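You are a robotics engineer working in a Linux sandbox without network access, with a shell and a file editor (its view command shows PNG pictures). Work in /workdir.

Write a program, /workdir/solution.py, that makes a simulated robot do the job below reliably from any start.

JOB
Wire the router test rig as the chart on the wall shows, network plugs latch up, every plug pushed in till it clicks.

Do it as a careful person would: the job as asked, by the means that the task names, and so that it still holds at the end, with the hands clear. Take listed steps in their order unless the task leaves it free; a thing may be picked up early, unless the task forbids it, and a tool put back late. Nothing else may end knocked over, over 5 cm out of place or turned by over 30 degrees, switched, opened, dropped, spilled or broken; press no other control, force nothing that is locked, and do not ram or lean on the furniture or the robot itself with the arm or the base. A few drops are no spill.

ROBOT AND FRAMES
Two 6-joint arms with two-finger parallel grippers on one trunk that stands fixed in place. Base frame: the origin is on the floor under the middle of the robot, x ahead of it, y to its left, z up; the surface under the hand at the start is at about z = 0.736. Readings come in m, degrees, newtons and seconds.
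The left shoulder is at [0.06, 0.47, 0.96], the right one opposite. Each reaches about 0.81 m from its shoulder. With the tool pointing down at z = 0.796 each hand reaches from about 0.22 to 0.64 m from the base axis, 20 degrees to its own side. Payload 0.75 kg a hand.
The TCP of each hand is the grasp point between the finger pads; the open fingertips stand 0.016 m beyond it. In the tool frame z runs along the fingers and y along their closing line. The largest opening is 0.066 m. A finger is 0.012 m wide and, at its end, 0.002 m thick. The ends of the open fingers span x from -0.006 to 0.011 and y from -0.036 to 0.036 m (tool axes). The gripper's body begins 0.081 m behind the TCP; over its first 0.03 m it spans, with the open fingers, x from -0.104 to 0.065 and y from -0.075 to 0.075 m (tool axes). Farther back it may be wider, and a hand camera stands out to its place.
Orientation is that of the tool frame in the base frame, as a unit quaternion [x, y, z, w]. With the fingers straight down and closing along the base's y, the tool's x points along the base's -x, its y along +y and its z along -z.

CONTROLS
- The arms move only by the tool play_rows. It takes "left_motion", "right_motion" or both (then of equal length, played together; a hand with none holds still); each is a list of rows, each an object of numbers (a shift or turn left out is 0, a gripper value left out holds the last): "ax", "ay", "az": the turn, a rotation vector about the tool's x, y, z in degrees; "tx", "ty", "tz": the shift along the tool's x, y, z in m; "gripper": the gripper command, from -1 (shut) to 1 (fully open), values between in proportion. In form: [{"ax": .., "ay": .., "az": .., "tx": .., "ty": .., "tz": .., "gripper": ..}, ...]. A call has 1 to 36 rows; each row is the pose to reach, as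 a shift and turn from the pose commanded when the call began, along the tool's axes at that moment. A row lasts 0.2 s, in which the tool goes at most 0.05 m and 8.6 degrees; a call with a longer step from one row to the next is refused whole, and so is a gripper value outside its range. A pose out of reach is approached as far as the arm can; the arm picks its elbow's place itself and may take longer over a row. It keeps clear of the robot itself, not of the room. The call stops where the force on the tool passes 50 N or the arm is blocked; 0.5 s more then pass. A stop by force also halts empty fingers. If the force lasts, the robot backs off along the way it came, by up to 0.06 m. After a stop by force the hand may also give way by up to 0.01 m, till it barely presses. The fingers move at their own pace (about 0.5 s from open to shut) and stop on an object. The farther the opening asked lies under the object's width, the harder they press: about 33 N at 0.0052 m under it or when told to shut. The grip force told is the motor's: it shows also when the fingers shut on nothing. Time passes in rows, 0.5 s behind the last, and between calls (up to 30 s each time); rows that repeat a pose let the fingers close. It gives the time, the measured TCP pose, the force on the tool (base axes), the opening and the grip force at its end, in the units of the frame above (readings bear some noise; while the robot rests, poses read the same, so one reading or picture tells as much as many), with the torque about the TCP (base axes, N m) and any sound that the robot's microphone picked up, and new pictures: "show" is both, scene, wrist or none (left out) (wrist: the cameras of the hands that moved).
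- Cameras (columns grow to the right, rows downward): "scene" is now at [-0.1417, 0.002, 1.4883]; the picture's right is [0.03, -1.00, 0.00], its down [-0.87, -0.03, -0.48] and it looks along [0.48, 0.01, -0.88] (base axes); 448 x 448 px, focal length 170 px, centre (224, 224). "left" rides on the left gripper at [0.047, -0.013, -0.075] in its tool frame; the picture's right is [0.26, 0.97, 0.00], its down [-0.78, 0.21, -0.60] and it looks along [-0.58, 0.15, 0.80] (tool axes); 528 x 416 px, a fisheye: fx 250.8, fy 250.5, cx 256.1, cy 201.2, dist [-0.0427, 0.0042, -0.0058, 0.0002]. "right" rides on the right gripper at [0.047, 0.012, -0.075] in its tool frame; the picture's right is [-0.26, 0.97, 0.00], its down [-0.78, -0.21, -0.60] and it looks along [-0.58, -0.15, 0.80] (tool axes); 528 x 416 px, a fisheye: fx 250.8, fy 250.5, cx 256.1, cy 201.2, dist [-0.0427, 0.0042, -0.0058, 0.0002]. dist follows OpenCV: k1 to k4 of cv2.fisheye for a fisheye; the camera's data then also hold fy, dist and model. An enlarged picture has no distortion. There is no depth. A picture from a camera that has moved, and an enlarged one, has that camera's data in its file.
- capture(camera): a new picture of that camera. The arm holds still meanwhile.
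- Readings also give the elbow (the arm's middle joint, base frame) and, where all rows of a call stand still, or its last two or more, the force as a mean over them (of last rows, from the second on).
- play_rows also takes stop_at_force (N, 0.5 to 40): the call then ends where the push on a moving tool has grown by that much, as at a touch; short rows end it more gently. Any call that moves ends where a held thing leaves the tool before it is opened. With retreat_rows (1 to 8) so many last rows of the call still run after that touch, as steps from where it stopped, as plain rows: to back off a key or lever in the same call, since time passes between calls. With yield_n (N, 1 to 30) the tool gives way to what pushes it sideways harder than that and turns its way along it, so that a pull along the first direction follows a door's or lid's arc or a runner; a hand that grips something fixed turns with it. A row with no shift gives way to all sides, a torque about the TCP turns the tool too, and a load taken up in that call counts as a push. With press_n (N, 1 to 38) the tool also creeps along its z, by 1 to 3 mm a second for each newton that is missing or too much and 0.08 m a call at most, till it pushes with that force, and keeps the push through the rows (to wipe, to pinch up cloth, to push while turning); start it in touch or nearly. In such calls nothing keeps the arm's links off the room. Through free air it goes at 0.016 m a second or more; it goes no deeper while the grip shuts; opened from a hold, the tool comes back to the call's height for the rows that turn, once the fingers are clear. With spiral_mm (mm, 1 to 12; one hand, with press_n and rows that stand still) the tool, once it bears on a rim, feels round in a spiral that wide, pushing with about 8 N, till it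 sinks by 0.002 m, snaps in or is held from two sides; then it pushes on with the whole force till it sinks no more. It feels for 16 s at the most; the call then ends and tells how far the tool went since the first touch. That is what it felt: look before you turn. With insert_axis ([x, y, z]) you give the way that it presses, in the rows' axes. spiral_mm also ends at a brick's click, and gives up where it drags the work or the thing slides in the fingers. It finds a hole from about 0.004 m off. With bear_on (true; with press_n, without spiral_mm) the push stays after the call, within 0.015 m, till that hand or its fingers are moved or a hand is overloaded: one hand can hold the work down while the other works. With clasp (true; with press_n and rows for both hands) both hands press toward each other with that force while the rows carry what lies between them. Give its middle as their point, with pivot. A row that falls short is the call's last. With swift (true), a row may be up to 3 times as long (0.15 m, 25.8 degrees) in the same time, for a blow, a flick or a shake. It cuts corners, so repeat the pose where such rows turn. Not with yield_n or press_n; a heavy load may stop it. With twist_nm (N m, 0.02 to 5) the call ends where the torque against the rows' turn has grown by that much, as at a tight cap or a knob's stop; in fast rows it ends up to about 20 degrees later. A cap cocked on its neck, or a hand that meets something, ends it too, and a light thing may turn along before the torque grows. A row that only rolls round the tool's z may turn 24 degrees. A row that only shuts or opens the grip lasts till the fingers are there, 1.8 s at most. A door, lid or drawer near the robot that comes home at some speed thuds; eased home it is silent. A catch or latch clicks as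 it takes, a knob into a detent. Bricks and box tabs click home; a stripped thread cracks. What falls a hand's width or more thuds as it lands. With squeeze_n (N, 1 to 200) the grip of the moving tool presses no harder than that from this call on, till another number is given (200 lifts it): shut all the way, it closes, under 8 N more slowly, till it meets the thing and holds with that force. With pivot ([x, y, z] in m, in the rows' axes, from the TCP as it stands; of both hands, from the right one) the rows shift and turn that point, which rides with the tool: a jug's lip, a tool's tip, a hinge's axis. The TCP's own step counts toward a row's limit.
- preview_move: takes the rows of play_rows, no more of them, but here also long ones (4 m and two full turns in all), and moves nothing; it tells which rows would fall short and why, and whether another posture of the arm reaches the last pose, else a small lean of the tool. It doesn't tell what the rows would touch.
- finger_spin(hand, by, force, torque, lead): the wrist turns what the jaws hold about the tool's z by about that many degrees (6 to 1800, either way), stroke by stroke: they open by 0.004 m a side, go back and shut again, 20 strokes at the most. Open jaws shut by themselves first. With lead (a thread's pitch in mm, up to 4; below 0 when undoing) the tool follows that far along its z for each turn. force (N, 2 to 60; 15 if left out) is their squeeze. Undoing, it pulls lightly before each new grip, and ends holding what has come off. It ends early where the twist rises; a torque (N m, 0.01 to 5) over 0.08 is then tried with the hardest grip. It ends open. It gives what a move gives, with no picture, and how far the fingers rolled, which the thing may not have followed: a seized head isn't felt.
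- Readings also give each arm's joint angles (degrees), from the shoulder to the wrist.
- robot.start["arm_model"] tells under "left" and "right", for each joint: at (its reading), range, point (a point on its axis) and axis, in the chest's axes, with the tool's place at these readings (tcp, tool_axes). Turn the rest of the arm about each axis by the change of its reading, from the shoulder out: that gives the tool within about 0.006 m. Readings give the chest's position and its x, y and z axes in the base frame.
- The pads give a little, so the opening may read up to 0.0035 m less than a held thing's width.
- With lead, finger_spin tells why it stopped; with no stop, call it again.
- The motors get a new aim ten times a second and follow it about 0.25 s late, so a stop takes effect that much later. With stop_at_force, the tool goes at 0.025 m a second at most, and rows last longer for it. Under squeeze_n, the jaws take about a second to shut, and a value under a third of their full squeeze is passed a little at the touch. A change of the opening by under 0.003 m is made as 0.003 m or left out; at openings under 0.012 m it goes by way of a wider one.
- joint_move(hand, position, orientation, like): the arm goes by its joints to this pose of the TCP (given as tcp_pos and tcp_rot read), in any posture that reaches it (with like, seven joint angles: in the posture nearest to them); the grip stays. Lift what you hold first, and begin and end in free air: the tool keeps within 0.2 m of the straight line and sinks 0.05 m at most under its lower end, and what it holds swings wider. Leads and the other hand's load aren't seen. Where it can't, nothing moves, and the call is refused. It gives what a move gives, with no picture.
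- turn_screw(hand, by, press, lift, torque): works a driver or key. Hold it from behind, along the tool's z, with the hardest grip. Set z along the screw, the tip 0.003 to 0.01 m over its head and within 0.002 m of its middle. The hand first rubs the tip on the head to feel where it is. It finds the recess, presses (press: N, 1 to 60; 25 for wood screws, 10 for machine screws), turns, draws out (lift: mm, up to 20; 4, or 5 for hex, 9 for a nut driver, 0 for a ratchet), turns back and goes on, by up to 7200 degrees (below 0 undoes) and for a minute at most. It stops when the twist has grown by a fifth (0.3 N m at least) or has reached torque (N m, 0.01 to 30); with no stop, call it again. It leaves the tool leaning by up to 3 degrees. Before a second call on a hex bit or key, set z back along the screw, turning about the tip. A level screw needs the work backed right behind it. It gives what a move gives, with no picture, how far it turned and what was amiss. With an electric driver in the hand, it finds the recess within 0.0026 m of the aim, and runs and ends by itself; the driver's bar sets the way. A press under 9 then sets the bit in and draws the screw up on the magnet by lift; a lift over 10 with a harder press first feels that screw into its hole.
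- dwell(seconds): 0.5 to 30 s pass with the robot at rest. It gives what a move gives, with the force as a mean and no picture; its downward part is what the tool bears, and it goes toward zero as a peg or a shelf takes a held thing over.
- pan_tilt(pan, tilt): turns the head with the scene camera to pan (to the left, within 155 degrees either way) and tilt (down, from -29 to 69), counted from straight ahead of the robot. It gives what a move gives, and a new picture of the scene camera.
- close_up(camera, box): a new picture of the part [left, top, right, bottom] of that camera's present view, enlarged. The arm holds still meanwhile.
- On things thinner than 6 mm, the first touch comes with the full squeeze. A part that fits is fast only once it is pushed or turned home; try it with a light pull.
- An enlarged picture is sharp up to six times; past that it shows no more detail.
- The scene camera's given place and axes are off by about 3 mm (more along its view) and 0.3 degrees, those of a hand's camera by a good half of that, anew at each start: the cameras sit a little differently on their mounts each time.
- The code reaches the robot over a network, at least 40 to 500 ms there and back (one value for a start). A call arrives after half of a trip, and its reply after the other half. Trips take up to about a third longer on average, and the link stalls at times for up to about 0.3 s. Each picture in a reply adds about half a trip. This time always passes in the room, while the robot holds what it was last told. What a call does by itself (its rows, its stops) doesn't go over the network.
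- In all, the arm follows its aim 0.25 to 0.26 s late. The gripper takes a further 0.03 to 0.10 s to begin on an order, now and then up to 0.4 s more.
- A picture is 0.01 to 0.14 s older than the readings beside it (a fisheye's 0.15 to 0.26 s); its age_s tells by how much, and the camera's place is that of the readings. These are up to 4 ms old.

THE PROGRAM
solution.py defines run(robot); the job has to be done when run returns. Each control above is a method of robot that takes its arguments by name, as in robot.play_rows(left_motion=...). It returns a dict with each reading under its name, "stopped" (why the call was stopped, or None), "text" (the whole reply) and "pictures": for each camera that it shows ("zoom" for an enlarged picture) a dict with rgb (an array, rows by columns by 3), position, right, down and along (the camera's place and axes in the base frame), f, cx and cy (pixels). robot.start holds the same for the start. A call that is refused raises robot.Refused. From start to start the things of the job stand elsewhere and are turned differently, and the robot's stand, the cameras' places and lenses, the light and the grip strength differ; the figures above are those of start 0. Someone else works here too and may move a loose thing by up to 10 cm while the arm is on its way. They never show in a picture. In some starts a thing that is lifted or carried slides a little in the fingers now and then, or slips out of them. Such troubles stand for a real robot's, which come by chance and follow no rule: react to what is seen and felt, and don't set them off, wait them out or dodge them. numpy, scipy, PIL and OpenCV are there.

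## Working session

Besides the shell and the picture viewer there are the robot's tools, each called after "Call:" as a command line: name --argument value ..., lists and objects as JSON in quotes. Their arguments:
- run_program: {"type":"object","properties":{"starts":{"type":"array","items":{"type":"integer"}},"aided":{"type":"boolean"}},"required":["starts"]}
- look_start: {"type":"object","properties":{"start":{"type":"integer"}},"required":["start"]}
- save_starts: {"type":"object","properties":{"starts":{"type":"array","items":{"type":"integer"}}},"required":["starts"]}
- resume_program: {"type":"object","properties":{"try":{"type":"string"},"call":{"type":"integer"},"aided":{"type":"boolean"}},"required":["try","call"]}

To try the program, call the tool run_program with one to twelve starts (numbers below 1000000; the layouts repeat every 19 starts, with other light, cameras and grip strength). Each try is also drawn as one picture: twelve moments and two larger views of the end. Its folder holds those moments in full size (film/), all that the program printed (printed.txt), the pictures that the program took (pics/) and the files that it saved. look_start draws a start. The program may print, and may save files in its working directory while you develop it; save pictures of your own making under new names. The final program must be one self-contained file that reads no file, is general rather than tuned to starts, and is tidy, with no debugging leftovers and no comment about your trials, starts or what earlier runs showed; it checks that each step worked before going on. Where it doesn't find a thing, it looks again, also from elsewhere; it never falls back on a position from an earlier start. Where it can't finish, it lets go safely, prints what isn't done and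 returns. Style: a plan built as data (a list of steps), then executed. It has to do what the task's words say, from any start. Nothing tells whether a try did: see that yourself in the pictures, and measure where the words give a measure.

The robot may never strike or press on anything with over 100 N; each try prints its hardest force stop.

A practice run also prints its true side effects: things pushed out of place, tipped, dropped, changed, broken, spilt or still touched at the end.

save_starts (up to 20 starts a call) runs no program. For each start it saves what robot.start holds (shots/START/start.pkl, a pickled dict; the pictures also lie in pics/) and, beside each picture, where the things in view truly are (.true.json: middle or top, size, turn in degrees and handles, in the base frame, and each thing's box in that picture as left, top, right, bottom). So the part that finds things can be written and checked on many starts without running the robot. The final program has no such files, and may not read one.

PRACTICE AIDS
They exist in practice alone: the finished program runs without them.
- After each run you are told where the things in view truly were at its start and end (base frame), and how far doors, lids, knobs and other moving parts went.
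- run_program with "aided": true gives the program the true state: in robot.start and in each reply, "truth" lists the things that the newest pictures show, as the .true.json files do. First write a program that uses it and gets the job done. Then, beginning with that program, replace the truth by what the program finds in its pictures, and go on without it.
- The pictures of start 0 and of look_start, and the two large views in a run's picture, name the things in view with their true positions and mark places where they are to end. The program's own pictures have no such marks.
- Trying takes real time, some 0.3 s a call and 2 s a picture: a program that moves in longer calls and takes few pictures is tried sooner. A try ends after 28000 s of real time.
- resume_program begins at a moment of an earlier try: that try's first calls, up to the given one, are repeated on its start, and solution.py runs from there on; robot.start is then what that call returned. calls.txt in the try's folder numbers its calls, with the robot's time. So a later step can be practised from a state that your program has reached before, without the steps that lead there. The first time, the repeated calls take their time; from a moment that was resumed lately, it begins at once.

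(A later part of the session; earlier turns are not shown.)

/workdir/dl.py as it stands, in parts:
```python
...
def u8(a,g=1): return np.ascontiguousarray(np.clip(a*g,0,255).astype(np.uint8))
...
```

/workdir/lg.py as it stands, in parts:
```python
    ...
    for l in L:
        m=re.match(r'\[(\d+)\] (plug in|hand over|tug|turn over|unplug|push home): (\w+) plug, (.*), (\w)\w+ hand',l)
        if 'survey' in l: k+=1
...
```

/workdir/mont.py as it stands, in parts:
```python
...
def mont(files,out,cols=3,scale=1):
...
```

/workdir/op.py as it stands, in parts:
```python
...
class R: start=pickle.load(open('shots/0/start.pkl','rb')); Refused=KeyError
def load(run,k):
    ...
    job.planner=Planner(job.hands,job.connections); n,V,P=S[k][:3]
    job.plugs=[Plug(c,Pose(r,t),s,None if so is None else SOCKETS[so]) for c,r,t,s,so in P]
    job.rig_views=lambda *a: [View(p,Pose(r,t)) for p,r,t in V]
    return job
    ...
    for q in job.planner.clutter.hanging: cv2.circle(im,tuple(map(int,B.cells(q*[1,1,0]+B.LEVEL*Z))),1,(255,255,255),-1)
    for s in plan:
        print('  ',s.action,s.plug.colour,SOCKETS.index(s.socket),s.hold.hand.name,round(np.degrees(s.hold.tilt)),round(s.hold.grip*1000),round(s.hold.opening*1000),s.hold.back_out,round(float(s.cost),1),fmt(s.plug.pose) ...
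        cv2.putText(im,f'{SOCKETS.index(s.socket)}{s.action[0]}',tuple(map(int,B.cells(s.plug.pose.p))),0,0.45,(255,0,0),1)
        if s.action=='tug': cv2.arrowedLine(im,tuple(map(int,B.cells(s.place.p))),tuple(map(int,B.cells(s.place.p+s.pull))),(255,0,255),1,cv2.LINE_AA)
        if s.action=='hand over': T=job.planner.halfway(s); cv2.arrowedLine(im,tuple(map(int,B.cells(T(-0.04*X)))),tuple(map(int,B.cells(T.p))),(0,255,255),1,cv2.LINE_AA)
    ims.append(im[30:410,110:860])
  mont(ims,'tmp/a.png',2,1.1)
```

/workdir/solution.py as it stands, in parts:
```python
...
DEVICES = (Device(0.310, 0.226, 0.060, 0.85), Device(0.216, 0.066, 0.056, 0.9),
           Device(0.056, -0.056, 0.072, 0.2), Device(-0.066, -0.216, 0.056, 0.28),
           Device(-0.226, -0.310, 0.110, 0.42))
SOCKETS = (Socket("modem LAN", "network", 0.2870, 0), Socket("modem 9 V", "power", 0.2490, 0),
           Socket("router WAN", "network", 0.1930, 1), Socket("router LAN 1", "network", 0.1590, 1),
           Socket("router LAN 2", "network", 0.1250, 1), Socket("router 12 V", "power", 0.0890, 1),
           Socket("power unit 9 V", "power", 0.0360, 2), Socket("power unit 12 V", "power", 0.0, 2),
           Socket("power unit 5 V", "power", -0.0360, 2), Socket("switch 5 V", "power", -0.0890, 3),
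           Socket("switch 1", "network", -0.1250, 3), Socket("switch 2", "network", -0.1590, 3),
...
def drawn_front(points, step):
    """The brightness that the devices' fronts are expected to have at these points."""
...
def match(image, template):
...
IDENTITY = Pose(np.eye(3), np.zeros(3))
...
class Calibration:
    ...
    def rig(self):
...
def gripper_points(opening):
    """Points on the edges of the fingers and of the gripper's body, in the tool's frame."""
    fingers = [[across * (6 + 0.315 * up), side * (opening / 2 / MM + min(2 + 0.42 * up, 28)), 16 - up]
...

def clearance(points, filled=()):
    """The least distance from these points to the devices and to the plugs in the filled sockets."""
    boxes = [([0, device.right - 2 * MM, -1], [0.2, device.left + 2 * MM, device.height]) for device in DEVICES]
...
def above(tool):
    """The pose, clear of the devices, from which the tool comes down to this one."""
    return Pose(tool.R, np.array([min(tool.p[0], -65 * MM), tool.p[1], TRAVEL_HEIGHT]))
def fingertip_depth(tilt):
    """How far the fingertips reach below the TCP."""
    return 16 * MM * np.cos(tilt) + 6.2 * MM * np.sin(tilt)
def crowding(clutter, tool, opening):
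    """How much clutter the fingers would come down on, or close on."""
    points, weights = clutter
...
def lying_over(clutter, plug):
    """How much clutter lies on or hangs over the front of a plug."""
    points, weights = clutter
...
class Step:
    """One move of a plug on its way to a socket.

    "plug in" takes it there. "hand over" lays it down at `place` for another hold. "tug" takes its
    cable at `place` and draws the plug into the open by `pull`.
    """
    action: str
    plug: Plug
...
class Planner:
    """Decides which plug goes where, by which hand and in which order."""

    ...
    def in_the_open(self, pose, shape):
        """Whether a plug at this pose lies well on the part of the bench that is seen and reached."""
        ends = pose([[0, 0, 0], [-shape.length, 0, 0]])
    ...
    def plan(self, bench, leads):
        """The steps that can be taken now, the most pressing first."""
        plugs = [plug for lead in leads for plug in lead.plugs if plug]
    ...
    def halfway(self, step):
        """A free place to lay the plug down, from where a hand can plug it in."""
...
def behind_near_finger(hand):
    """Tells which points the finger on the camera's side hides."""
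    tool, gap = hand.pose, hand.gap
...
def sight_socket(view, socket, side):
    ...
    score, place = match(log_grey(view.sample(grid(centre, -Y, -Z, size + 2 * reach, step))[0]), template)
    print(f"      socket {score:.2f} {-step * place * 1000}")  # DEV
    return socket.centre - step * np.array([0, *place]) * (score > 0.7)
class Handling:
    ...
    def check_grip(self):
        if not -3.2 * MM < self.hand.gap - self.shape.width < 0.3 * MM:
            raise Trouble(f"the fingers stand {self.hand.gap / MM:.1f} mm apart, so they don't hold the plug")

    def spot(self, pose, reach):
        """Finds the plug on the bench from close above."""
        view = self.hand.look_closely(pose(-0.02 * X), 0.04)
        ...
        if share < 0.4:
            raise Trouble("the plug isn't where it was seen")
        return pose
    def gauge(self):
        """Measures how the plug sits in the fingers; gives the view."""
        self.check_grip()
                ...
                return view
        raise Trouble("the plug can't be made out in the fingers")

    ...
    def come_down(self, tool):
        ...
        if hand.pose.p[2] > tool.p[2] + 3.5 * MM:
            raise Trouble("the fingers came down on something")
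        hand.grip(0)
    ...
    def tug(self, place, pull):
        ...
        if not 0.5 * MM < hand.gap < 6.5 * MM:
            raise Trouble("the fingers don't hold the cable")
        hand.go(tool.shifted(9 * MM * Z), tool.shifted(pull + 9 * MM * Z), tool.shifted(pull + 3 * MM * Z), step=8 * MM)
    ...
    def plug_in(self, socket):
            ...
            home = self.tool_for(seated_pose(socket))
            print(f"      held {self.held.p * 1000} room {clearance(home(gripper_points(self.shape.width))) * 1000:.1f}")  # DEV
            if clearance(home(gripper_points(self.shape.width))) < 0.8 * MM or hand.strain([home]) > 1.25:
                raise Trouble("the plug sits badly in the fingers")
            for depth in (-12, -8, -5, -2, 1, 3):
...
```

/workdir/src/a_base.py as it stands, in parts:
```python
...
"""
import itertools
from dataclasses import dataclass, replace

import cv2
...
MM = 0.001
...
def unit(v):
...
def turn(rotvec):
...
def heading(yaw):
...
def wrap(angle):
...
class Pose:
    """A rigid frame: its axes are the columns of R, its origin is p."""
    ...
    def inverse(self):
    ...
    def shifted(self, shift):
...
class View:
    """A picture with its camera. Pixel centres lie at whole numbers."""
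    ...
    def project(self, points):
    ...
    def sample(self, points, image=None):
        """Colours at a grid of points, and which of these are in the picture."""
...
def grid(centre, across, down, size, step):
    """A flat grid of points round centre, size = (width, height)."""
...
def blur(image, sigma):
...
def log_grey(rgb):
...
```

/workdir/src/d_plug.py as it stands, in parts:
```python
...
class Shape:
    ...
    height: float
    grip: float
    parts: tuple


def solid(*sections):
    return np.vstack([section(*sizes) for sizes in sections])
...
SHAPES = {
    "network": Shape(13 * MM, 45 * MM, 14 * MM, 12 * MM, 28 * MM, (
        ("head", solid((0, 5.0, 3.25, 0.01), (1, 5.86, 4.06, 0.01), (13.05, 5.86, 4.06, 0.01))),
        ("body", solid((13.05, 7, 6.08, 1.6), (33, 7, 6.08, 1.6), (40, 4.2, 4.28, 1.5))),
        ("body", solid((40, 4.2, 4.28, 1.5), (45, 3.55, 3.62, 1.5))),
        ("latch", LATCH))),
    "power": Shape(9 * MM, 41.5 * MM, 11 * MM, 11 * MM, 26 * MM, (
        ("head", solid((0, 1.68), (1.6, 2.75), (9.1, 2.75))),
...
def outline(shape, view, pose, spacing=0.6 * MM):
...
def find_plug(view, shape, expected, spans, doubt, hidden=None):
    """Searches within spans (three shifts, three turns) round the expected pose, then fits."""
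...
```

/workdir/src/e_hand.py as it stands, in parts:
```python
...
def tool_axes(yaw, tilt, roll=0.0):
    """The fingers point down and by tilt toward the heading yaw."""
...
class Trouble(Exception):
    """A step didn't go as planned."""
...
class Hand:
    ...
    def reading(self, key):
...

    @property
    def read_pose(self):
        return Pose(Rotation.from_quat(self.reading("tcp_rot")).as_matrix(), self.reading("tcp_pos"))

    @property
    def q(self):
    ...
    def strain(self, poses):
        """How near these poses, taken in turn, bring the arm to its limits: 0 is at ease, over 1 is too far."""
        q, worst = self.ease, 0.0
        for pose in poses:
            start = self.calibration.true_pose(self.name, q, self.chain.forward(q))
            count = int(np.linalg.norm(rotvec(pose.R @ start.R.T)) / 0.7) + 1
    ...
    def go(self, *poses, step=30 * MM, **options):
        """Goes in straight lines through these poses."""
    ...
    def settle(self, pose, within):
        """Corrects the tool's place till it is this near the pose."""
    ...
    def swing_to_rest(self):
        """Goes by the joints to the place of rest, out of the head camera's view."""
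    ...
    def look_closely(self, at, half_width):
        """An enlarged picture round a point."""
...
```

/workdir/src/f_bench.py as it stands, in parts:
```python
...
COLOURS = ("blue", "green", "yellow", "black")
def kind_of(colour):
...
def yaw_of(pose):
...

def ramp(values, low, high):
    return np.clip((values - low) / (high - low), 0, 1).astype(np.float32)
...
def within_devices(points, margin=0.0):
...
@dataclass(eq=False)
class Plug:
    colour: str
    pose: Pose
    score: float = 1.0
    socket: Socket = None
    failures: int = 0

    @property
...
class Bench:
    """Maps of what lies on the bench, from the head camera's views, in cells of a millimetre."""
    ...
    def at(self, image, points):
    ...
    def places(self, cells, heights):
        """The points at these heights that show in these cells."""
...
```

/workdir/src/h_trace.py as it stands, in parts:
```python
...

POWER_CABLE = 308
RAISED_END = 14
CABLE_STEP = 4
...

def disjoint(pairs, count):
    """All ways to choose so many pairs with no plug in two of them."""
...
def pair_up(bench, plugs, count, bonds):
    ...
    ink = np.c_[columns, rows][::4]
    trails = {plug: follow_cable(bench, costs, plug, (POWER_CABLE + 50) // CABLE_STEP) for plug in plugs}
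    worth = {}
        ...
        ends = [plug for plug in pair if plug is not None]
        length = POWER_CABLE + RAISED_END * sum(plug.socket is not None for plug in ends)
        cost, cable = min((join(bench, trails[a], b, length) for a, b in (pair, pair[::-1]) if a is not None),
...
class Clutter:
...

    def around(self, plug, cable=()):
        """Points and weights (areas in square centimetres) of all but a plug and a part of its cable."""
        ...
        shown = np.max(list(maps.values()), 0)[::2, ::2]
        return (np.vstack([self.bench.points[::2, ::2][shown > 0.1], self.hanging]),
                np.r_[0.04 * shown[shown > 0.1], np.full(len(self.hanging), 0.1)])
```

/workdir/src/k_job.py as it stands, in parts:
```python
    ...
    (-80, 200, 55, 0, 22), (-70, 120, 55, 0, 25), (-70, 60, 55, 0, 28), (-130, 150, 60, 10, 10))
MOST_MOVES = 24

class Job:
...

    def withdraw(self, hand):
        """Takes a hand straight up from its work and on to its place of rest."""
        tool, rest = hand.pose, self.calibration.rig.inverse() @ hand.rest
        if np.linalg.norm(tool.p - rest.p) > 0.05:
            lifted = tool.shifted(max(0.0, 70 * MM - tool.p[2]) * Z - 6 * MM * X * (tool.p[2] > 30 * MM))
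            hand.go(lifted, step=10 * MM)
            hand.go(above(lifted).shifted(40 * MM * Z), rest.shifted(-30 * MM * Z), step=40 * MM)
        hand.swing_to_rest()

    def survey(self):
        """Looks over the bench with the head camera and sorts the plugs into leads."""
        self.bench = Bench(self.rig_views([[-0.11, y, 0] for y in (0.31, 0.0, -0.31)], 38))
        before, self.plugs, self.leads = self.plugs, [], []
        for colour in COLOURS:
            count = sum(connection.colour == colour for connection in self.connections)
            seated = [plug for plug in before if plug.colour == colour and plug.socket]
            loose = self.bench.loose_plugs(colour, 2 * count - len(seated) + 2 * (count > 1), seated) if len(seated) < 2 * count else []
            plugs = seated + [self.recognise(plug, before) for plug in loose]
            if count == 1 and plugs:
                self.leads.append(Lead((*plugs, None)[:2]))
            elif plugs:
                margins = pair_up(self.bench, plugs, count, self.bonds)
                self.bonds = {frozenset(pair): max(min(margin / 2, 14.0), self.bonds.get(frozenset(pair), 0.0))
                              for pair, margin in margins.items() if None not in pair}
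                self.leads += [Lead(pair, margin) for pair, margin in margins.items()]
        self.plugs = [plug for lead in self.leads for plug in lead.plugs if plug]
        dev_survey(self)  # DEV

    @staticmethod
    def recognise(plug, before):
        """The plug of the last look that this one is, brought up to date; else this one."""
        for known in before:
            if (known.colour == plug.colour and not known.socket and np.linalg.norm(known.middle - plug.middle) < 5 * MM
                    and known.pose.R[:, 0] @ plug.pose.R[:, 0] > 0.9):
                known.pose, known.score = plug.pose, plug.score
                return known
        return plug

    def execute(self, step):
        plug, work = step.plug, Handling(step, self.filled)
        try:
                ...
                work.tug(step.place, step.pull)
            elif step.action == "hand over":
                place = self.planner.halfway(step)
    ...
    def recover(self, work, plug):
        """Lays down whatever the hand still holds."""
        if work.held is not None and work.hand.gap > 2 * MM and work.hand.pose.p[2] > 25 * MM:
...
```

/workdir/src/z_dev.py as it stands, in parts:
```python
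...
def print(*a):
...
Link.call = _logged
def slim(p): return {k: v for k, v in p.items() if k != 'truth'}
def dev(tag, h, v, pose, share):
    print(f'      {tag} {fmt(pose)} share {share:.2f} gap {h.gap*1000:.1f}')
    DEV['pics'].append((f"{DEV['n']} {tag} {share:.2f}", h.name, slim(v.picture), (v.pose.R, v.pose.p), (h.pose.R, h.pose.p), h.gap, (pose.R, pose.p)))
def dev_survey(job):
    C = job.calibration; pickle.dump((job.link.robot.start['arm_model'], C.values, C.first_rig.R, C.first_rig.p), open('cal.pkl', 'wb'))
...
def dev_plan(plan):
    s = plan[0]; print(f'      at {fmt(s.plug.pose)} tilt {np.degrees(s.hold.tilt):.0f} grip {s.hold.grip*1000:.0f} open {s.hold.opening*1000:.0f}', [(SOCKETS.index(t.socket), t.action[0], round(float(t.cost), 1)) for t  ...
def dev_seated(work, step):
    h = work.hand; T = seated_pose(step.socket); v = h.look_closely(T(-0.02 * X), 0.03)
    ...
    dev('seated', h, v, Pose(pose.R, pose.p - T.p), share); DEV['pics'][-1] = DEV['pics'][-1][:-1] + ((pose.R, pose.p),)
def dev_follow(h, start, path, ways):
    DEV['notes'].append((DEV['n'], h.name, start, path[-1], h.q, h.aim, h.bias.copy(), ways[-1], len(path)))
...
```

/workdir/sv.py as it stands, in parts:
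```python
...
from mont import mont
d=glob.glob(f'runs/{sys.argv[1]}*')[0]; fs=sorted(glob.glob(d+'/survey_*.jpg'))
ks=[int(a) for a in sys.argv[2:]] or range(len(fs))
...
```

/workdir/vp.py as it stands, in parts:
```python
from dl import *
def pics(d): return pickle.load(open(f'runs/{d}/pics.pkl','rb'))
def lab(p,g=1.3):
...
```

```bash
cd /workdir && cat > src/i_plan.py <<'E'


# ---------------------------------------------------------------- where the fingers have room

TILTS = np.radians([12, 18, 25, 32, 40])
SKEWS = np.radians([0, -18, 18, -34, 34])
EASY_TILT = np.radians(23)
BITE = 5.7 * MM
TRAVEL_HEIGHT = 85 * MM
HOVER = 28 * MM
CABLE_OPENING = 15 * MM


def gripper_points(opening):
    """Points on the edges of the fingers and of the gripper's body, in the tool's frame."""
    fingers = [[across * (6 + 0.315 * up), side * (opening / 2 / MM + min(2 + 0.42 * up, 28)), 16 - up]
               for up in range(0, 75, 6) for across in (-1, 0, 1) for side in (-1, 1)]
    rail = itertools.product((-22, 22), range(-75, 76, 15), (-81,))
    camera = itertools.product((40, 67), (-25, 0, 25), (-72, -100))
    bracket = itertools.product((-104, -70), (-22, 0, 22), (-98, -140))
    return MM * np.array([*fingers, *rail, *camera, *bracket])


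def clearance(points, filled=()):
    """The least distance from these points to the devices and to the plugs in the filled sockets."""
    boxes = [([0, device.right - 2 * MM, -1], [0.2, device.left + 2 * MM, device.height]) for device in DEVICES]
    boxes += [(socket.centre - [45 * MM, 7 * MM, 8 * MM], socket.centre + [0, 7 * MM, 7 * MM]) for socket in filled]
    low, high = np.moveaxis(np.array(boxes), 1, 0)
    out = np.maximum(low - points[:, None], points[:, None] - high)
    return (np.linalg.norm(np.maximum(out, 0), axis=-1) + np.minimum(out.max(-1), 0)).min()


def seated_pose(socket):
    return IDENTITY.shifted(socket.centre + SHAPES[socket.kind].head * X)


def above(tool):
    """The pose, clear of the devices, from which the tool comes down to this one."""
    return Pose(tool.R, np.array([min(tool.p[0], -65 * MM), tool.p[1], TRAVEL_HEIGHT]))


def fingertip_depth(tilt):
    """How far the fingertips reach below the TCP."""
    return 16 * MM * np.cos(tilt) + 6.2 * MM * np.sin(tilt)


def crowding(clutter, tool, opening):
    """How much clutter the fingers would come down on, or close on."""
    points, weights = clutter
    tips = Pose(turn(np.arctan2(-tool.R[0, 1], tool.R[1, 1]) * Z), tool(16 * MM * Z))
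    ahead, aside, up = tips.local(points).T
    inside = (ramp(ahead, 11 * MM, 8 * MM) * ramp(ahead + 0.35 * up, -13 * MM, -9 * MM)
              * ramp(np.abs(aside), opening / 2 + 6 * MM, opening / 2 + 3 * MM))
    return float(weights @ inside)


def lying_over(clutter, plug):
    """How much clutter lies on or hangs over the front of a plug."""
    points, weights = clutter
    ahead, aside, _ = plug.pose.local(points).T
    return float(weights @ ((ahead > -18 * MM) & (ahead < 2 * MM) & (np.abs(aside) < plug.shape.width / 2 + 3 * MM)))


def hanging_course(connection):
    """Roughly where a lead will hang once both its plugs are in."""
    left, right = (socket.y for socket in connection.sockets)
    angles, depth = np.linspace(0, np.pi, 50), 0.62 * CABLES[connection.colour] * MM - (left - right) / 2
    loop = np.c_[-32 * MM - depth * np.sin(angles), (left + right) / 2 + (left - right) / 2 * np.cos(angles)]
    return np.vstack([loop, [[-10 * MM, left], [-10 * MM, right]]])


@dataclass(frozen=True)
class Hold:
    """A way to take a plug. The pads meet it `grip` behind its tip; as they shut they turn it by `skew`."""
    hand: Hand
    tilt: float
    grip: float
    skew: float = 0.0
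    opening: float = 24 * MM
    back_out: bool = False

    @property
    def stance(self):
        return self.hand, self.tilt, self.skew

    def tool(self, pose, floor=0.0):
        """The tool's pose for taking a plug at this pose, with the fingertips as low as floor."""
        yaw, depth = yaw_of(pose) + self.skew, fingertip_depth(self.tilt)
        place = pose(-self.grip * X) * [1, 1, 0] - (depth - BITE) * np.tan(self.tilt) * heading(yaw)
        return Pose(tool_axes(yaw, self.tilt), place + (floor + depth) * Z)

    def carrying(self, pose):
        """The tool's pose when the plug in its fingers has this pose."""
        return replace(self, skew=0.0).tool(pose, pose.p[2] - BITE)


# ---------------------------------------------------------------- planning

@dataclass
class Lead:
    """Two plugs that belong together, and how sure that is."""
    plugs: tuple
    margin: float = np.inf


@dataclass
class Step:
    """One move of a plug on its way to a socket.

    "plug in" takes it there, and "push home" finishes that where it was left in the mouth. "hand over"
    and "unplug" lay it down for another hold. "tug" takes its cable at `place` and draws the plug into
    the open by `pull`.
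    """
    action: str
    plug: Plug
    socket: Socket
    hold: Hold
    cost: float
    place: Pose = None
    pull: np.ndarray = None


class Planner:
    """Decides which plug goes where, by which hand and in which order."""

    def __init__(self, hands, connections):
        self.hands, self.connections = hands, connections
        self.bench = self.clutter = None
        self.filled, self.taken = [], []
        self.mates, self.holds, self.bench_strains, self.socket_strains = {}, {}, {}, {}

    def socket_strain(self, hold, socket):
        key = hold.hand, hold.tilt, hold.grip, socket
        if key not in self.socket_strains:
            tool = hold.carrying(seated_pose(socket))
            room = clearance(tool(gripper_points(24 * MM))) > 2.4 * MM
            self.socket_strains[key] = hold.hand.strain([above(tool), tool.shifted(6 * MM * X)]) if room else np.inf
        return self.socket_strains[key]

    def bench_strain(self, hold, plug):
        key = hold.stance, plug
        if key not in self.bench_strains:
            tool = hold.tool(plug.pose)
            self.bench_strains[key] = hold.hand.strain([above(tool), tool])
        return self.bench_strains[key]

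    def has_room(self, tool, opening):
        points = tool(gripper_points(opening))
        return clearance(np.vstack([points, points + HOVER / 2 * Z, points + HOVER * Z]), self.filled) > 2 * MM

    def in_the_open(self, pose, shape):
        """Whether a plug at this pose lies well on the part of the bench that is seen and reached."""
        ends = pose([[0, 0, 0], [-shape.length, 0, 0]])
        return bool((ends[:, 0] < -25 * MM).all() and (np.abs(ends[:, 1] - 0.03) < 0.33).all()
                    and not self.bench.at(self.bench.hidden, ends - 10 * MM * X).any())

    def has_slack(self, plug, place, behind=0.0):
        """Whether the cable stays slack when its point so far behind the plug is brought to this place."""
        mate = self.mates[plug]
        return not mate.socket or np.linalg.norm(place - mate.collar) < 0.78 * (CABLES[plug.colour] * MM - behind)

    def priced(self, step):
        """The step, made dearer by each time that the like of it was taken for its socket before."""
        alike = [taken for taken in self.taken if (taken.action, taken.socket) == (step.action, step.socket)]
        return replace(step, cost=step.cost + sum(2.0 + 1.5 * (taken.hold.stance == step.hold.stance) for taken in alike))

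    def bench_holds(self, plug):
        """The ways that there is room to take a loose plug: rows of cost and hold, the best first."""
        shape, clutter, found = plug.shape, self.clutter.around(plug, within=0.07), []
        covered = lying_over(clutter, plug) > 0.3
        for tilt, skew, back in itertools.product(TILTS, SKEWS, np.array([0, 3, 5.5]) * MM):
            hold = Hold(None, tilt, shape.grip + back, skew, back_out=covered)
            tool, span = hold.tool(plug.pose), shape.width / np.cos(skew) + 14 * MM * abs(np.tan(skew))
            options = [(6 * crowding(clutter, tool, span + play) + 40 * (14 * MM - play), span + play)
                       for play in np.array([14, 10, 7]) * MM if self.has_room(tool, span + play)]
            if options:
                cost, opening = min(options)
                cost += covered + 2 * abs(tilt - EASY_TILT) + 3 * abs(skew) + 100 * back
                found += [(cost, replace(hold, hand=hand, opening=opening)) for hand in self.hands]
        return sorted(found, key=lambda row: row[0])

    def socket_holds(self, socket, grip):
        """The ways to hold a plug that sits in a socket: rows of cost and hold, the best first."""
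        holds = [Hold(hand, tilt, grip) for hand in self.hands for tilt in TILTS]
        found = [(self.socket_strain(hold, socket) ** 2 + 2 * abs(hold.tilt - EASY_TILT), hold)
                 for hold in holds if self.socket_strain(hold, socket) < 1]
        return sorted(found, key=lambda row: row[0])

    def take(self, plug, socket):
        """The cheapest step that takes a loose plug in the fingers toward a socket."""
        best = Step("plug in", plug, socket, None, 50.0)
        for cost, hold in self.holds[plug]:
            if cost < best.cost and self.bench_strain(hold, plug) < 1:
                cost, strain = cost + self.bench_strain(hold, plug) ** 2, self.socket_strain(hold, socket)
                step = (Step("plug in", plug, socket, hold, cost + strain ** 2) if strain < 1
                        else Step("hand over", plug, socket, hold, cost + 3))
                best = min(best, self.priced(step), key=lambda step: step.cost)
        return best

    def tug(self, plug, socket):
        """The cheapest step that draws a plug into the open by its cable, or None."""
        cable = cable_from(self.bench, self.clutter.costs[plug.colour], plug, 100 if plug.score else 160)
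        clutter, points = self.clutter.around(plug, cable), self.bench.places(cable, 2.5 * MM)
        raised = self.clutter.hanging[self.clutter.hanging[:, 2] > 12 * MM]
        pulled = [taken.pull for taken in self.taken if taken.action == "tug" and taken.socket == socket]
        easy, options = Hold(None, EASY_TILT, plug.shape.grip), []
        for index in range(2, len(points) - 2, 2):
            ahead = points[index - 2] - points[index + 2]
            place, behind = lying(points[index], ahead), (index + 1) * CABLE_STEP * MM
            cost = 6 * crowding(clutter, Hold(None, TILTS[0], 0.0).tool(place), CABLE_OPENING) + 15 * behind
            if cost > 5 or self.bench.at(self.bench.hidden, [place.p, place.p - 12 * MM * X]).any():
                continue
            for swerve, length in itertools.product(np.radians(np.arange(-120, 121, 30)), (0.03, 0.05, 0.07, 0.1)):
                pull = -length * heading(yaw_of(place) + swerve)
                way = unit((plug.middle - place.p - 0.5 * pull) * [1, 1, 0])
                end = lying(place.p + pull + (behind + plug.shape.length) * way, way)
                if (self.in_the_open(end, plug.shape) and self.has_slack(plug, place.p + pull, behind)
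                        and not self.bench.at(self.bench.hidden, [place.p + pull - 12 * MM * X])[0]):
                    passing = sum((np.linalg.norm((raised - place.p - share * pull)[:, :2], axis=1) < 16 * MM).any()
                                  for share in (0.25, 0.5, 0.75, 1))
                    again = sum(np.linalg.norm(pull - other) < 0.03 for other in pulled)
                    options.append((cost + 6 * crowding(clutter, easy.tool(end), 28 * MM) + 2 * passing + again + 8 * length
                                    + 0.6 * abs(swerve) + 0.4 * abs(yaw_of(end)) + 6 * abs(end.p[1] - socket.y), place, pull))
        for cost, place, pull in sorted(options, key=lambda option: option[0])[:60]:
            for tilt, hand, skew in itertools.product(TILTS[:3], self.hands, (0.0, np.pi)):
                hold = Hold(hand, tilt, 0.0, skew, CABLE_OPENING)
                tools = [hold.tool(place), hold.tool(place).shifted(pull)]
                if (abs(wrap(yaw_of(place) + skew)) < 1.8 and all(self.has_room(tool, CABLE_OPENING) for tool in tools)
                        and hand.strain([above(tools[0]), *tools]) < 1):
                    return self.priced(Step("tug", plug, socket, hold, cost + 2.6, place, pull))
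        return None

    def fetch(self, step):
        """The step, or a tug where that is the cheaper."""
        tug = self.tug(step.plug, step.socket) if step.cost > 4.5 else None
        return tug if tug and tug.cost < step.cost else step

    def mend(self, plug, lead):
        """The step that a plug in a socket still needs, or None."""
        mate = self.mates[plug]
        partner = next(socket for connection in self.connections if plug.socket in connection.sockets
                       for socket in connection.sockets if socket != plug.socket)
        astray = lead.margin > 10 and mate.socket != (partner if partner in self.filled else None)
        if plug.home and not astray:
            return None
        pushes = sum(taken.action != "plug in" and taken.socket == plug.socket and taken.plug.socket is not None
                     for taken in self.taken) % 4
        action = "unplug" if astray or pushes == 3 else "push home"
        grip = plug.shape.neck if action == "push home" and pushes else plug.shape.grip + 3 * MM
        return next((Step(action, plug, plug.socket, hold, -10.0) for _, hold in self.socket_holds(plug.socket, grip)), None)

    def assign(self, colour, leads):
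        """Shares out the sockets among the leads of a colour: rows of lead, connection and steps."""
        own = [lead for lead in leads if lead.plugs[0].colour == colour]
        wanted = [connection for connection in self.connections if connection.colour == colour]
        options = []
        for chosen in itertools.permutations(wanted, len(own)):
            for ways in itertools.product((1, -1), repeat=len(own)):
                rows = [(lead, connection, list(zip(lead.plugs[::way], connection.sockets)))
                        for lead, connection, way in zip(own, chosen, ways)]
                if all(plug.socket == (socket if socket in self.filled else None) for _, _, ends in rows for plug, socket in ends):
                    options.append([(lead, connection, [self.take(*end) for end in ends if not end[0].socket])
                                    for lead, connection, ends in rows])

        def effort(steps):
            """Short ways are best, and a lead whose ends needn't cross."""
            crossed = len(steps) == 2 and (steps[0].plug.pose.local(steps[1].plug.collar)[1]
                                           > steps[1].plug.pose.local(steps[0].plug.collar)[1])
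            return (sum(min(step.cost, 8) + 60 * np.sum((step.plug.pose.p - step.socket.centre) ** 2) for step in steps)
                    + crossed * (1 if colour == "black" else 5))

        return min(options, key=lambda rows: sum(effort(steps) for _, _, steps in rows), default=[])

    def delay(self, lead, connection):
        """Reasons to leave a lead for later: it is long, in doubt, or would come to hang over other plugs."""
        course, cost = hanging_course(connection), 6 * abs(connection.sockets[0].y - connection.sockets[1].y)
        for plug in self.holds:
            pinch = plug.pose(-plug.shape.grip * X)[:2]
            raised = connection.colour != "black" or pinch[0] > -0.08
            nearness = ramp(np.linalg.norm(course - pinch, axis=1).min(), 32 * MM, 14 * MM)
            cost += (plug not in lead.plugs) * nearness * (4 if raised else 2)
        if any(plug.socket for plug in lead.plugs):
            cost += 1.5 * max(0.0, 8 - lead.margin) - 6
        return cost + sum(10 * max(0.0, 0.8 - plug.score) for plug in lead.plugs if plug.score)

    def stranding(self, step):
        """How awkwardly a short, stiff lead's other plug would come to lie after this step."""
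        mate = self.mates[step.plug]
        if mate.socket or CABLES[mate.colour] > 250:
            return 0.0
        tip = seated_pose(step.socket)(step.plug.pose.local(mate.pose.p))
        return 40 * max(0.0, tip[0] + 5 * MM) + 80 * max(0.0, -0.29 - tip[1])

    def plan(self, bench, leads):
        """The steps that can be taken now, the most pressing first."""
        self.mates = {plug: mate for lead in leads for plug, mate in (lead.plugs, lead.plugs[::-1])}
        self.bench, self.clutter, self.bench_strains = bench, Clutter(bench, self.mates), {}
        self.filled = [plug.socket for plug in self.mates if plug.socket]
        self.holds = {plug: self.bench_holds(plug) if plug.score else [] for plug in self.mates if not plug.socket}
        plan = [self.mend(plug, lead) for lead in leads for plug in lead.plugs if plug.socket]
        for colour in COLOURS:
            for lead, connection, steps in self.assign(colour, leads):
                steps = [self.fetch(step) for step in steps]
                shared = self.delay(lead, connection) + 0.3 * sum(min(step.cost, 8) for step in steps)
                plan += [replace(step, cost=0.7 * step.cost + self.stranding(step) + shared) for step in steps]
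        return sorted((step for step in plan if step and step.hold), key=lambda step: step.cost)

    def free_place(self, step):
        """An open place to lay the plug down, from where a hand can take it on to its socket."""
        plug, shape, options = step.plug, step.plug.shape, []
        onward = [hold for _, hold in self.socket_holds(step.socket, shape.grip + 3 * MM)]
        used = [taken.place.p for taken in self.taken if taken.socket == step.socket and taken.place and taken.action != "tug"]
        near = KDTree(self.clutter.around(plug)[0][:, :2])
        for x, y, yaw in itertools.product(np.arange(-0.19, -0.04, 0.01), np.arange(-0.28, 0.3, 0.01), (-0.6, -0.3, 0, 0.3, 0.6)):
            pose = lying(np.array([x, y, BITE]), heading(yaw))
            room = near.query(pose(-np.linspace(5 * MM, 38 * MM, 6)[:, None] * X)[:, :2])[0].min()
            way = np.linalg.norm(pose.p - plug.pose.p) + 1.5 * np.linalg.norm(pose.p - step.socket.centre)
            again = sum(np.linalg.norm(pose.p - place) < 25 * MM for place in used)
            options.append((250 * max(0, 19 * MM - room) + 5 * way + 0.5 * abs(yaw) + 1.5 * again, pose))
        for _, pose in sorted(options, key=lambda option: option[0]):
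            tool = step.hold.carrying(pose)
            if (self.in_the_open(pose, shape) and self.has_slack(plug, pose(-shape.length * X)) and self.has_room(tool, 28 * MM)
                    and step.hold.hand.strain([tool]) < 0.95
                    and any(hold.hand.strain([above(hold.tool(pose)), hold.tool(pose)]) < 0.8 for hold in onward)):
                return pose
        return None
E
cat > src/j_work.py <<'E'


# ---------------------------------------------------------------- looking from close by

def behind_near_finger(hand):
    """Tells which points the finger on the camera's side hides."""
    tool, gap = hand.pose, hand.gap

    def hidden(points):
        local = tool.local(points)
        return (-hand.side * local[:, 1] > gap / 2 - 2 * MM) & (local[:, 0] < 12 * MM) | inside_devices(points)

    return hidden


def inside_devices(points):
    return within_devices(points, 0.5 * MM)


def sight_mouth(view, socket, side):
    """Where an empty socket's mouth shows in a hand's view, judged by the part that no finger hides; or None."""
    step, reach = 0.15 * MM, 4 * MM
    size, centre = np.array([10, 10]) * MM, socket.centre
    if socket.kind == "network":
        size, centre = np.array([10, 13]) * MM, centre + side * 3.8 * MM * Y
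    template = blur(drawn_front(grid(centre, -Y, -Z, size, step), step), 1.2)
    score, place = match(log_grey(view.sample(grid(centre, -Y, -Z, size + 2 * reach, step))[0]), template)
    print(f"      socket {score:.2f} {-step * place * 1000}")  # DEV
    return socket.centre - step * np.array([0, *place]) if score > 0.7 else None


def sight_seat(view, socket):
    """The pose of the plug that sits in a socket or droops from its mouth, or None."""
    expected = seated_pose(socket).shifted(-3.6 * MM * X)
    for spans in ([6 * MM, 2.4 * MM, 0, 0, 0, 0], [8.4 * MM, 2.4 * MM, 3.6 * MM, 0, 0.21, 0.07]):
        pose, share = find_plug(view, SHAPES[socket.kind], expected, spans,
                                np.array([0, 0, 0.3 * MM, 0.02, 0.02, 0.02]) + spans, inside_devices)
        dev("seat", None, view, pose, share, socket)  # DEV
        if share > 0.55 and pose.p[0] > 0 and np.abs(pose.p - socket.centre)[1:].max() < 4 * MM:
            return pose
    return None


def shows_latch(view, pose):
    """Whether a network plug at this pose shows its pale latch on top."""
    spots = pose(MM * np.array([[[-17.5, 0, 6.6], [-27, 0, 6.1], [-17.5, 4.3, 6.1], [-17.5, -4.3, 6.1]]]))
    colours = view.sample(spots, blur(view.rgb, 1.5))[0][0] + 4
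    hues = colours / colours.sum(1, keepdims=True)
    print(f"      latch {np.linalg.norm(hues[0] - np.median(hues[1:], 0)):.2f}")  # DEV
    return np.linalg.norm(hues[0] - np.median(hues[1:], 0)) > 0.06


# ---------------------------------------------------------------- handling one plug

PUSHES = (34, 32, 38)
SIGHTING_GAP = 18 * MM
TOUCH = 3.5 * MM


class Handling:
    """One hand at work on one step. `held` is the plug's pose in the tool's frame."""

    def __init__(self, step, planner):
        self.step, self.planner = step, planner
        self.hold, self.hand, self.shape = step.hold, step.hold.hand, step.plug.shape
        self.held = self.mouth = None
        self.clicked = self.pressed = False

    @property
    def pose(self):
        return self.hand.pose @ self.held

    def tool_for(self, pose):
        return pose @ self.held.inverse()

    def check_grip(self):
        least = 4 * MM if self.hold.grip == self.shape.neck else self.shape.width - 3.2 * MM
        if not least < self.hand.gap < self.shape.width + 0.3 * MM:
            raise Trouble(f"the fingers stand {self.hand.gap / MM:.1f} mm apart, so they don't hold the plug")

    def spot(self, pose):
        """Finds the plug on the bench from close above."""
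        view = self.hand.look_closely(pose(-0.02 * X), 0.04)
        pose, share = find_plug(view, self.shape, pose, [7 * MM, 7 * MM, 0, 0, 0, 0.14],
                                np.array([10 * MM, 10 * MM, 1.2 * MM, 0.03, 0.04, 0.2]))
        dev("spot", self.hand, view, pose, share)  # DEV
        if share < 0.4:
            raise Trouble("the plug isn't where it was seen")
        return pose

    def gauge(self):
        """Measures how the plug sits in the fingers; gives the view."""
        self.check_grip()
        view = self.hand.look_closely(self.pose(-0.012 * X), 0.03)
        for spans in ([2.4 * MM, 0, 1.2 * MM, 0, 0.07, 0], [10 * MM, 0, 6 * MM, 0, 0.42, 0.07]):
            pose, share = find_plug(view, self.shape, self.pose, spans,
                                    np.array([2 * MM, MM, MM, 0.03, 0.05, 0.03]) + spans, behind_near_finger(self.hand))
            dev("gauge", self.hand, view, pose, share)  # DEV
            if share > 0.5:
                self.held = self.hand.pose.inverse() @ pose
                return view
        raise Trouble("the plug can't be made out in the fingers")

    def hover(self, tool, opening):
        self.hand.go(above(tool), tool.shifted(HOVER * Z), opening=opening)
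        self.hand.settle(tool.shifted(HOVER * Z), 4 * MM)

    def come_down(self, tool, touch=TOUCH):
        """Lowers the open fingers to this pose, so that they just bear on the bench, and shuts them."""
        hand, ready = self.hand, tool.shifted(HOVER / 2 * Z)
        hand.go(ready, opening=self.hold.opening)
        hand.settle(ready, 1.6 * MM)
        hand.go(tool.shifted(-touch * Z), step=4 * MM, free=False)
        print(f"      low {(hand.pose.p - tool.p) * 1000} force {hand.reading('wrist_force')}")  # DEV
        if hand.pose.p[2] > tool.p[2] + 3.5 * MM:
            raise Trouble("the fingers came down on something")
        hand.grip(0)
        print(f"      shut {(hand.pose.p - tool.p) * 1000} gap {hand.gap * 1000:.1f}")  # DEV

    def take_from_bench(self):
        hand, hold = self.hand, self.hold
        self.hover(hold.tool(self.step.plug.pose), max(hold.opening, min(32 * MM, hold.opening + 8 * MM)))
        pose = self.spot(self.step.plug.pose)
        tool, level = hold.tool(pose), IDENTITY.shifted(self.shape.height / 2 * Z)
        self.come_down(tool)
        grip = hold.grip + (tool.p - hand.pose.p) @ pose.R[:, 0]
        self.held = replace(hold, grip=grip, skew=0.0).tool(level).inverse() @ level
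        self.check_grip()
        if hold.back_out:
            hand.go(hand.pose.shifted(3 * MM * Z - 25 * MM * heading(yaw_of(self.pose))), step=8 * MM)
        hand.go(hand.pose.shifted(25 * MM * Z - max(0.0, self.pose.p[0] + 6 * MM) * X * inside_devices(self.pose.p + 6 * MM * X)),
                step=8 * MM)
        if self.shape.latch and not shows_latch(self.gauge(), self.pose):
            raise Trouble("the plug isn't latch up")
        if not self.shape.latch:
            self.gauge()

    def take_in_socket(self):
        hand, socket = self.hand, self.step.socket
        self.hover(self.hold.carrying(seated_pose(socket)), 30 * MM)
        self.mouth = socket.centre
        pose = sight_seat(hand.look_closely(socket.centre - 15 * MM * X, 0.035), socket)
        if pose is None:
            raise Trouble("the plug isn't in the socket")
        self.come_down(self.hold.tool(pose, pose(-self.hold.grip * X)[2] - 8 * MM), touch=0.0)
        self.held = hand.pose.inverse() @ pose
        self.check_grip()
        hand.go(self.tool_for(IDENTITY.shifted(pose.p)), free=False)

    def tug(self):
        hand, pull, tool = self.hand, self.step.pull, self.hold.tool(self.step.place)
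        self.hover(tool, self.hold.opening)
        self.come_down(tool)
        if not 0.5 * MM < hand.gap < 6.5 * MM:
            raise Trouble("the fingers don't hold the cable")
        hand.go(tool.shifted(8 * MM * Z), tool.shifted(pull + 8 * MM * Z), tool.shifted(pull + 2 * MM * Z), step=8 * MM)

    def carry(self, pose):
        tool = self.tool_for(pose)
        self.hand.go(above(self.hand.pose), above(tool), tool, step=18 * MM)

    def insert(self):
        """Leads the plug into its socket and presses it, till it clicks or at least sticks in the mouth."""
        hand, socket = self.hand, self.step.socket
        self.carry(IDENTITY.shifted(socket.centre - (SIGHTING_GAP + 2 * MM) * X))
        for _ in range(3):
            hand.go(self.tool_for(IDENTITY.shifted(socket.centre - SIGHTING_GAP * X)), step=5 * MM)
            seen = sight_mouth(self.gauge(), socket, hand.side)
            home = self.tool_for(seated_pose(socket))
            print(f"      held {self.held.p * 1000} room {clearance(home(gripper_points(self.shape.width))) * 1000:.1f}")  # DEV
            if clearance(home(gripper_points(self.shape.width))) < 0.8 * MM or hand.strain([home]) > 1.25:
                raise Trouble("the plug sits badly in the fingers")
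            self.mouth = socket.centre if seen is None else seen
            for depth in (-12, -8, -5, -2, 1, 3):
                hand.go(self.tool_for(IDENTITY.shifted(self.mouth + depth * MM * X)), free=depth < 0)
            self.press()
            if self.clicked or (self.gauge() and self.pose.p[0] > 4 * MM):
                return
        raise Trouble("the plug doesn't go in")

    def press(self):
        """Pushes the plug in, feeling for the mouth, and listens for its click."""
        for push in PUSHES:
            before = self.pose.p - self.mouth  # DEV
            reply = self.hand.play([self.hand.aim] * 5, press_n=push, spiral_mm=3, insert_axis=(X @ self.hand.pose.R).tolist())
            print(f"      press {before * 1000} -> {(self.pose.p - self.mouth) * 1000} {reply.get('heard')} {str(reply['stopped'])[28:70]}")  # DEV
            self.clicked = bool(reply.get("heard")) and self.pose.p[0] > self.shape.head - 4 * MM
            if self.clicked or self.pose.p[0] < 4 * MM:
                return
            self.check_grip()
        self.pressed = True

    def put_down(self):
        """Lays the plug on an open place, or else where it lay before."""
        hand, step = self.hand, self.step
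        if self.pose.p[0] > -12 * MM and self.mouth is not None:
            hand.go(hand.pose.shifted(-(self.pose.p[0] + 15 * MM) * X), step=4 * MM, free=False)
        place = self.planner.free_place(step)
        step.place = place or step.plug.pose.shifted((BITE - step.plug.pose.p[2]) * Z - 0.05 * X * bool(step.plug.socket))
        self.carry(step.place.shifted(20 * MM * Z))
        tool = self.tool_for(step.place)
        lowest = tool(gripper_points(self.shape.width))[:, 2].min()
        hand.go(tool.shifted(max(0.0, -lowest) * Z), step=5 * MM, free=False)

    def let_go(self):
        self.hand.grip(max(self.hand.gap, 5 * MM) + 11 * MM)
        self.held = None

    def give_up(self):
        """Lays down whatever the hand still holds."""
        if self.held is not None and self.hand.gap > 2 * MM and self.hand.pose.p[2] > 25 * MM:
            with suppress(Trouble):
                self.put_down()
        if self.hand.gap < self.hold.opening - 3 * MM:
            self.let_go()


ROUTINES = {
    "plug in": (Handling.take_from_bench, Handling.insert, Handling.let_go),
    "hand over": (Handling.take_from_bench, Handling.put_down, Handling.let_go),
    "tug": (Handling.tug, Handling.let_go),
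    "push home": (Handling.take_in_socket, Handling.press, Handling.let_go),
    "unplug": (Handling.take_in_socket, Handling.put_down, Handling.let_go),
}
E
python3 - <<'E'
import re
def sub(f,a,b,n=1):
    s=open(f).read(); assert s.count(a)>=1,(f,a); open(f,'w').write(s.replace(a,b) if n==0 else s.replace(a,b,n))
sub('src/a_base.py','import itertools\n','import itertools\nfrom contextlib import suppress\n')
sub('src/d_plug.py','    grip: float\n    parts: tuple\n','    grip: float\n    neck: float\n    latch: bool\n    parts: tuple\n')
sub('src/d_plug.py','12 * MM, 28 * MM, (','12 * MM, 23 * MM, 45 * MM, True, (')
sub('src/d_plug.py','11 * MM, 26 * MM, (','11 * MM, 20.5 * MM, 41 * MM, False, (')
sub('src/f_bench.py','''def ramp(values''','''def lying(place, way):
    """The level pose at this place that heads this way."""
    return Pose(turn(np.arctan2(way[1], way[0]) * Z), place)


def ramp(values''')
sub('src/f_bench.py','''class Plug:
    colour: str''','''class Plug:
    """score tells how well it is seen (0: its place is only guessed), home that it is fully in its socket."""
    colour: str''')
sub('src/f_bench.py','    failures: int = 0\n','    home: bool = False\n')
sub('src/h_trace.py','POWER_CABLE = 308\n','CABLES = {"blue": 220, "green": 220, "yellow": 340, "black": 308}  # lengths in mm, which is in cells\n')
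sub('src/h_trace.py','(POWER_CABLE + 50)','(CABLES[colour] + 50)')
sub('src/h_trace.py','POWER_CABLE + RAISED','CABLES[colour] + RAISED')
sub('src/h_trace.py','''def disjoint(pairs''','''def guess_mate(bench, plug):
    """A plug that isn't seen, put where the cable of this one seems to end."""
    length = CABLES[plug.colour] + RAISED_END * (plug.socket is not None)
    before, collar = bench.places(cable_from(bench, cable_costs(bench, plug.colour), plug, length)[[-4, -1]], bench.LEVEL)
    return Plug(plug.colour, lying(collar + plug.shape.length * unit(collar - before), collar - before), 0.0)


def disjoint(pairs''')
sub('src/h_trace.py','''    def around(self, plug, cable=()):''','''    def around(self, plug, cable=(), within=np.inf):''')
sub('src/h_trace.py','''        return (np.vstack([self.bench.points[::2, ::2][shown > 0.1], self.hanging]),
                np.r_[0.04 * shown[shown > 0.1], np.full(len(self.hanging), 0.1)])''','''        points = np.vstack([self.bench.points[::2, ::2][shown > 0.1], self.hanging])
        weights = np.r_[0.04 * shown[shown > 0.1], np.full(len(self.hanging), 0.1)]
        near = np.linalg.norm(points - plug.middle, axis=1) < within
        return points[near], weights[near]''')
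sub('src/e_hand.py','''        q, worst = self.ease, 0.0
        for pose in poses:
''','''        q, worst, wrist = self.ease, 0.0, self.chain.tool.local(self.chain.points[4])
        if any(np.linalg.norm(self.calibration.rig(pose(wrist)) - self.chain.points[1]) > 0.62 for pose in poses):
            return np.inf
        for pose in poses:
''')
s=open('src/k_job.py').read()
a=s.index('    def withdraw(self'); 
s=s[:a]+'''    def withdraw(self, hand):
        """Takes a hand straight up from its work and on to its place of rest."""
        rest = self.calibration.rig.inverse() @ hand.rest
        for _ in range(3):
            with suppress(Trouble):
                tool = hand.pose
                if np.linalg.norm(tool.p - rest.p) > 0.05:
                    lifted = tool.shifted(max(0.0, 70 * MM - tool.p[2]) * Z - 6 * MM * X * (tool.p[2] > 30 * MM))
                    hand.go(lifted, step=10 * MM)
                    hand.go(above(lifted).shifted(40 * MM * Z), rest.shifted(-30 * MM * Z), step=40 * MM)
                break
        hand.swing_to_rest()

    def survey(self):
        """Looks over the bench with the head camera and sorts the plugs into leads."""
        self.bench = Bench(self.rig_views([[-0.11, y, 0] for y in (0.31, 0.0, -0.31)], 38))
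        self.leads = []
        for colour in COLOURS:
            count = sum(connection.colour == colour for connection in self.connections)
            seated = [plug for plug in self.plugs if plug.colour == colour and plug.socket]
            missing = 2 * count - len(seated)
            loose = self.bench.loose_plugs(colour, missing + 2 * (count > 1), seated) if missing else []
            plugs = seated + [self.recognise(plug) for plug in loose]
            margins = {(*plugs, None)[:2]: np.inf} if plugs else {}
            if plugs and count > 1:
                margins = pair_up(self.bench, plugs, count, self.bonds)
                self.bonds = {frozenset(pair): max(min(margin / 2, 14.0), self.bonds.get(frozenset(pair), 0.0))
                              for pair, margin in margins.items() if None not in pair}
            self.leads += [Lead((plug, mate or guess_mate(self.bench, plug)), margin) for (plug, mate), margin in margins.items()]
        self.plugs = [plug for lead in self.leads for plug in lead.plugs]
        dev_survey(self)  # DEV

    def recognise(self, plug):
        """The plug of the last look that this one is, brought up to date; else this one."""
        for known in self.plugs:
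            if (known.colour == plug.colour and not known.socket and np.linalg.norm(known.middle - plug.middle) < 5 * MM
                    and known.pose.R[:, 0] @ plug.pose.R[:, 0] > 0.9):
                known.pose, known.score = plug.pose, plug.score
                return known
        return plug

    def inspect(self, hand, plug, socket, sure):
        """Looks at the socket under the hand and notes how the plug sits in it.

        sure tells that it has clicked, or has been pressed as far as it goes.
        """
        view = hand.look_closely(socket.centre - 15 * MM * X, 0.035)
        pose = sight_seat(view, socket)
        if pose or (sure and sight_mouth(view, socket, hand.side) is None):
            plug.home = sure and (not pose or pose.p[0] > plug.shape.head - 2 * MM)
            plug.pose, plug.socket = seated_pose(socket) if plug.home else pose, socket
        else:
            plug.home, plug.socket = False, None
        if not plug.home:
            print(f"   the plug is {'not fully' if plug.socket else 'not'} in {socket.name}")

    def execute(self, step):
        work, hand = Handling(step, self.planner), step.hold.hand
        try:
            for move in ROUTINES[step.action]:
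                move(work)
        except Trouble as trouble:
            print(f"   {trouble}")
            work.give_up()
        self.planner.taken.append(replace(step, plug=replace(step.plug)))
        if step.place and step.action != "tug":
            step.plug.pose, step.plug.socket, step.plug.home = step.place, None, False
        elif work.mouth is not None:
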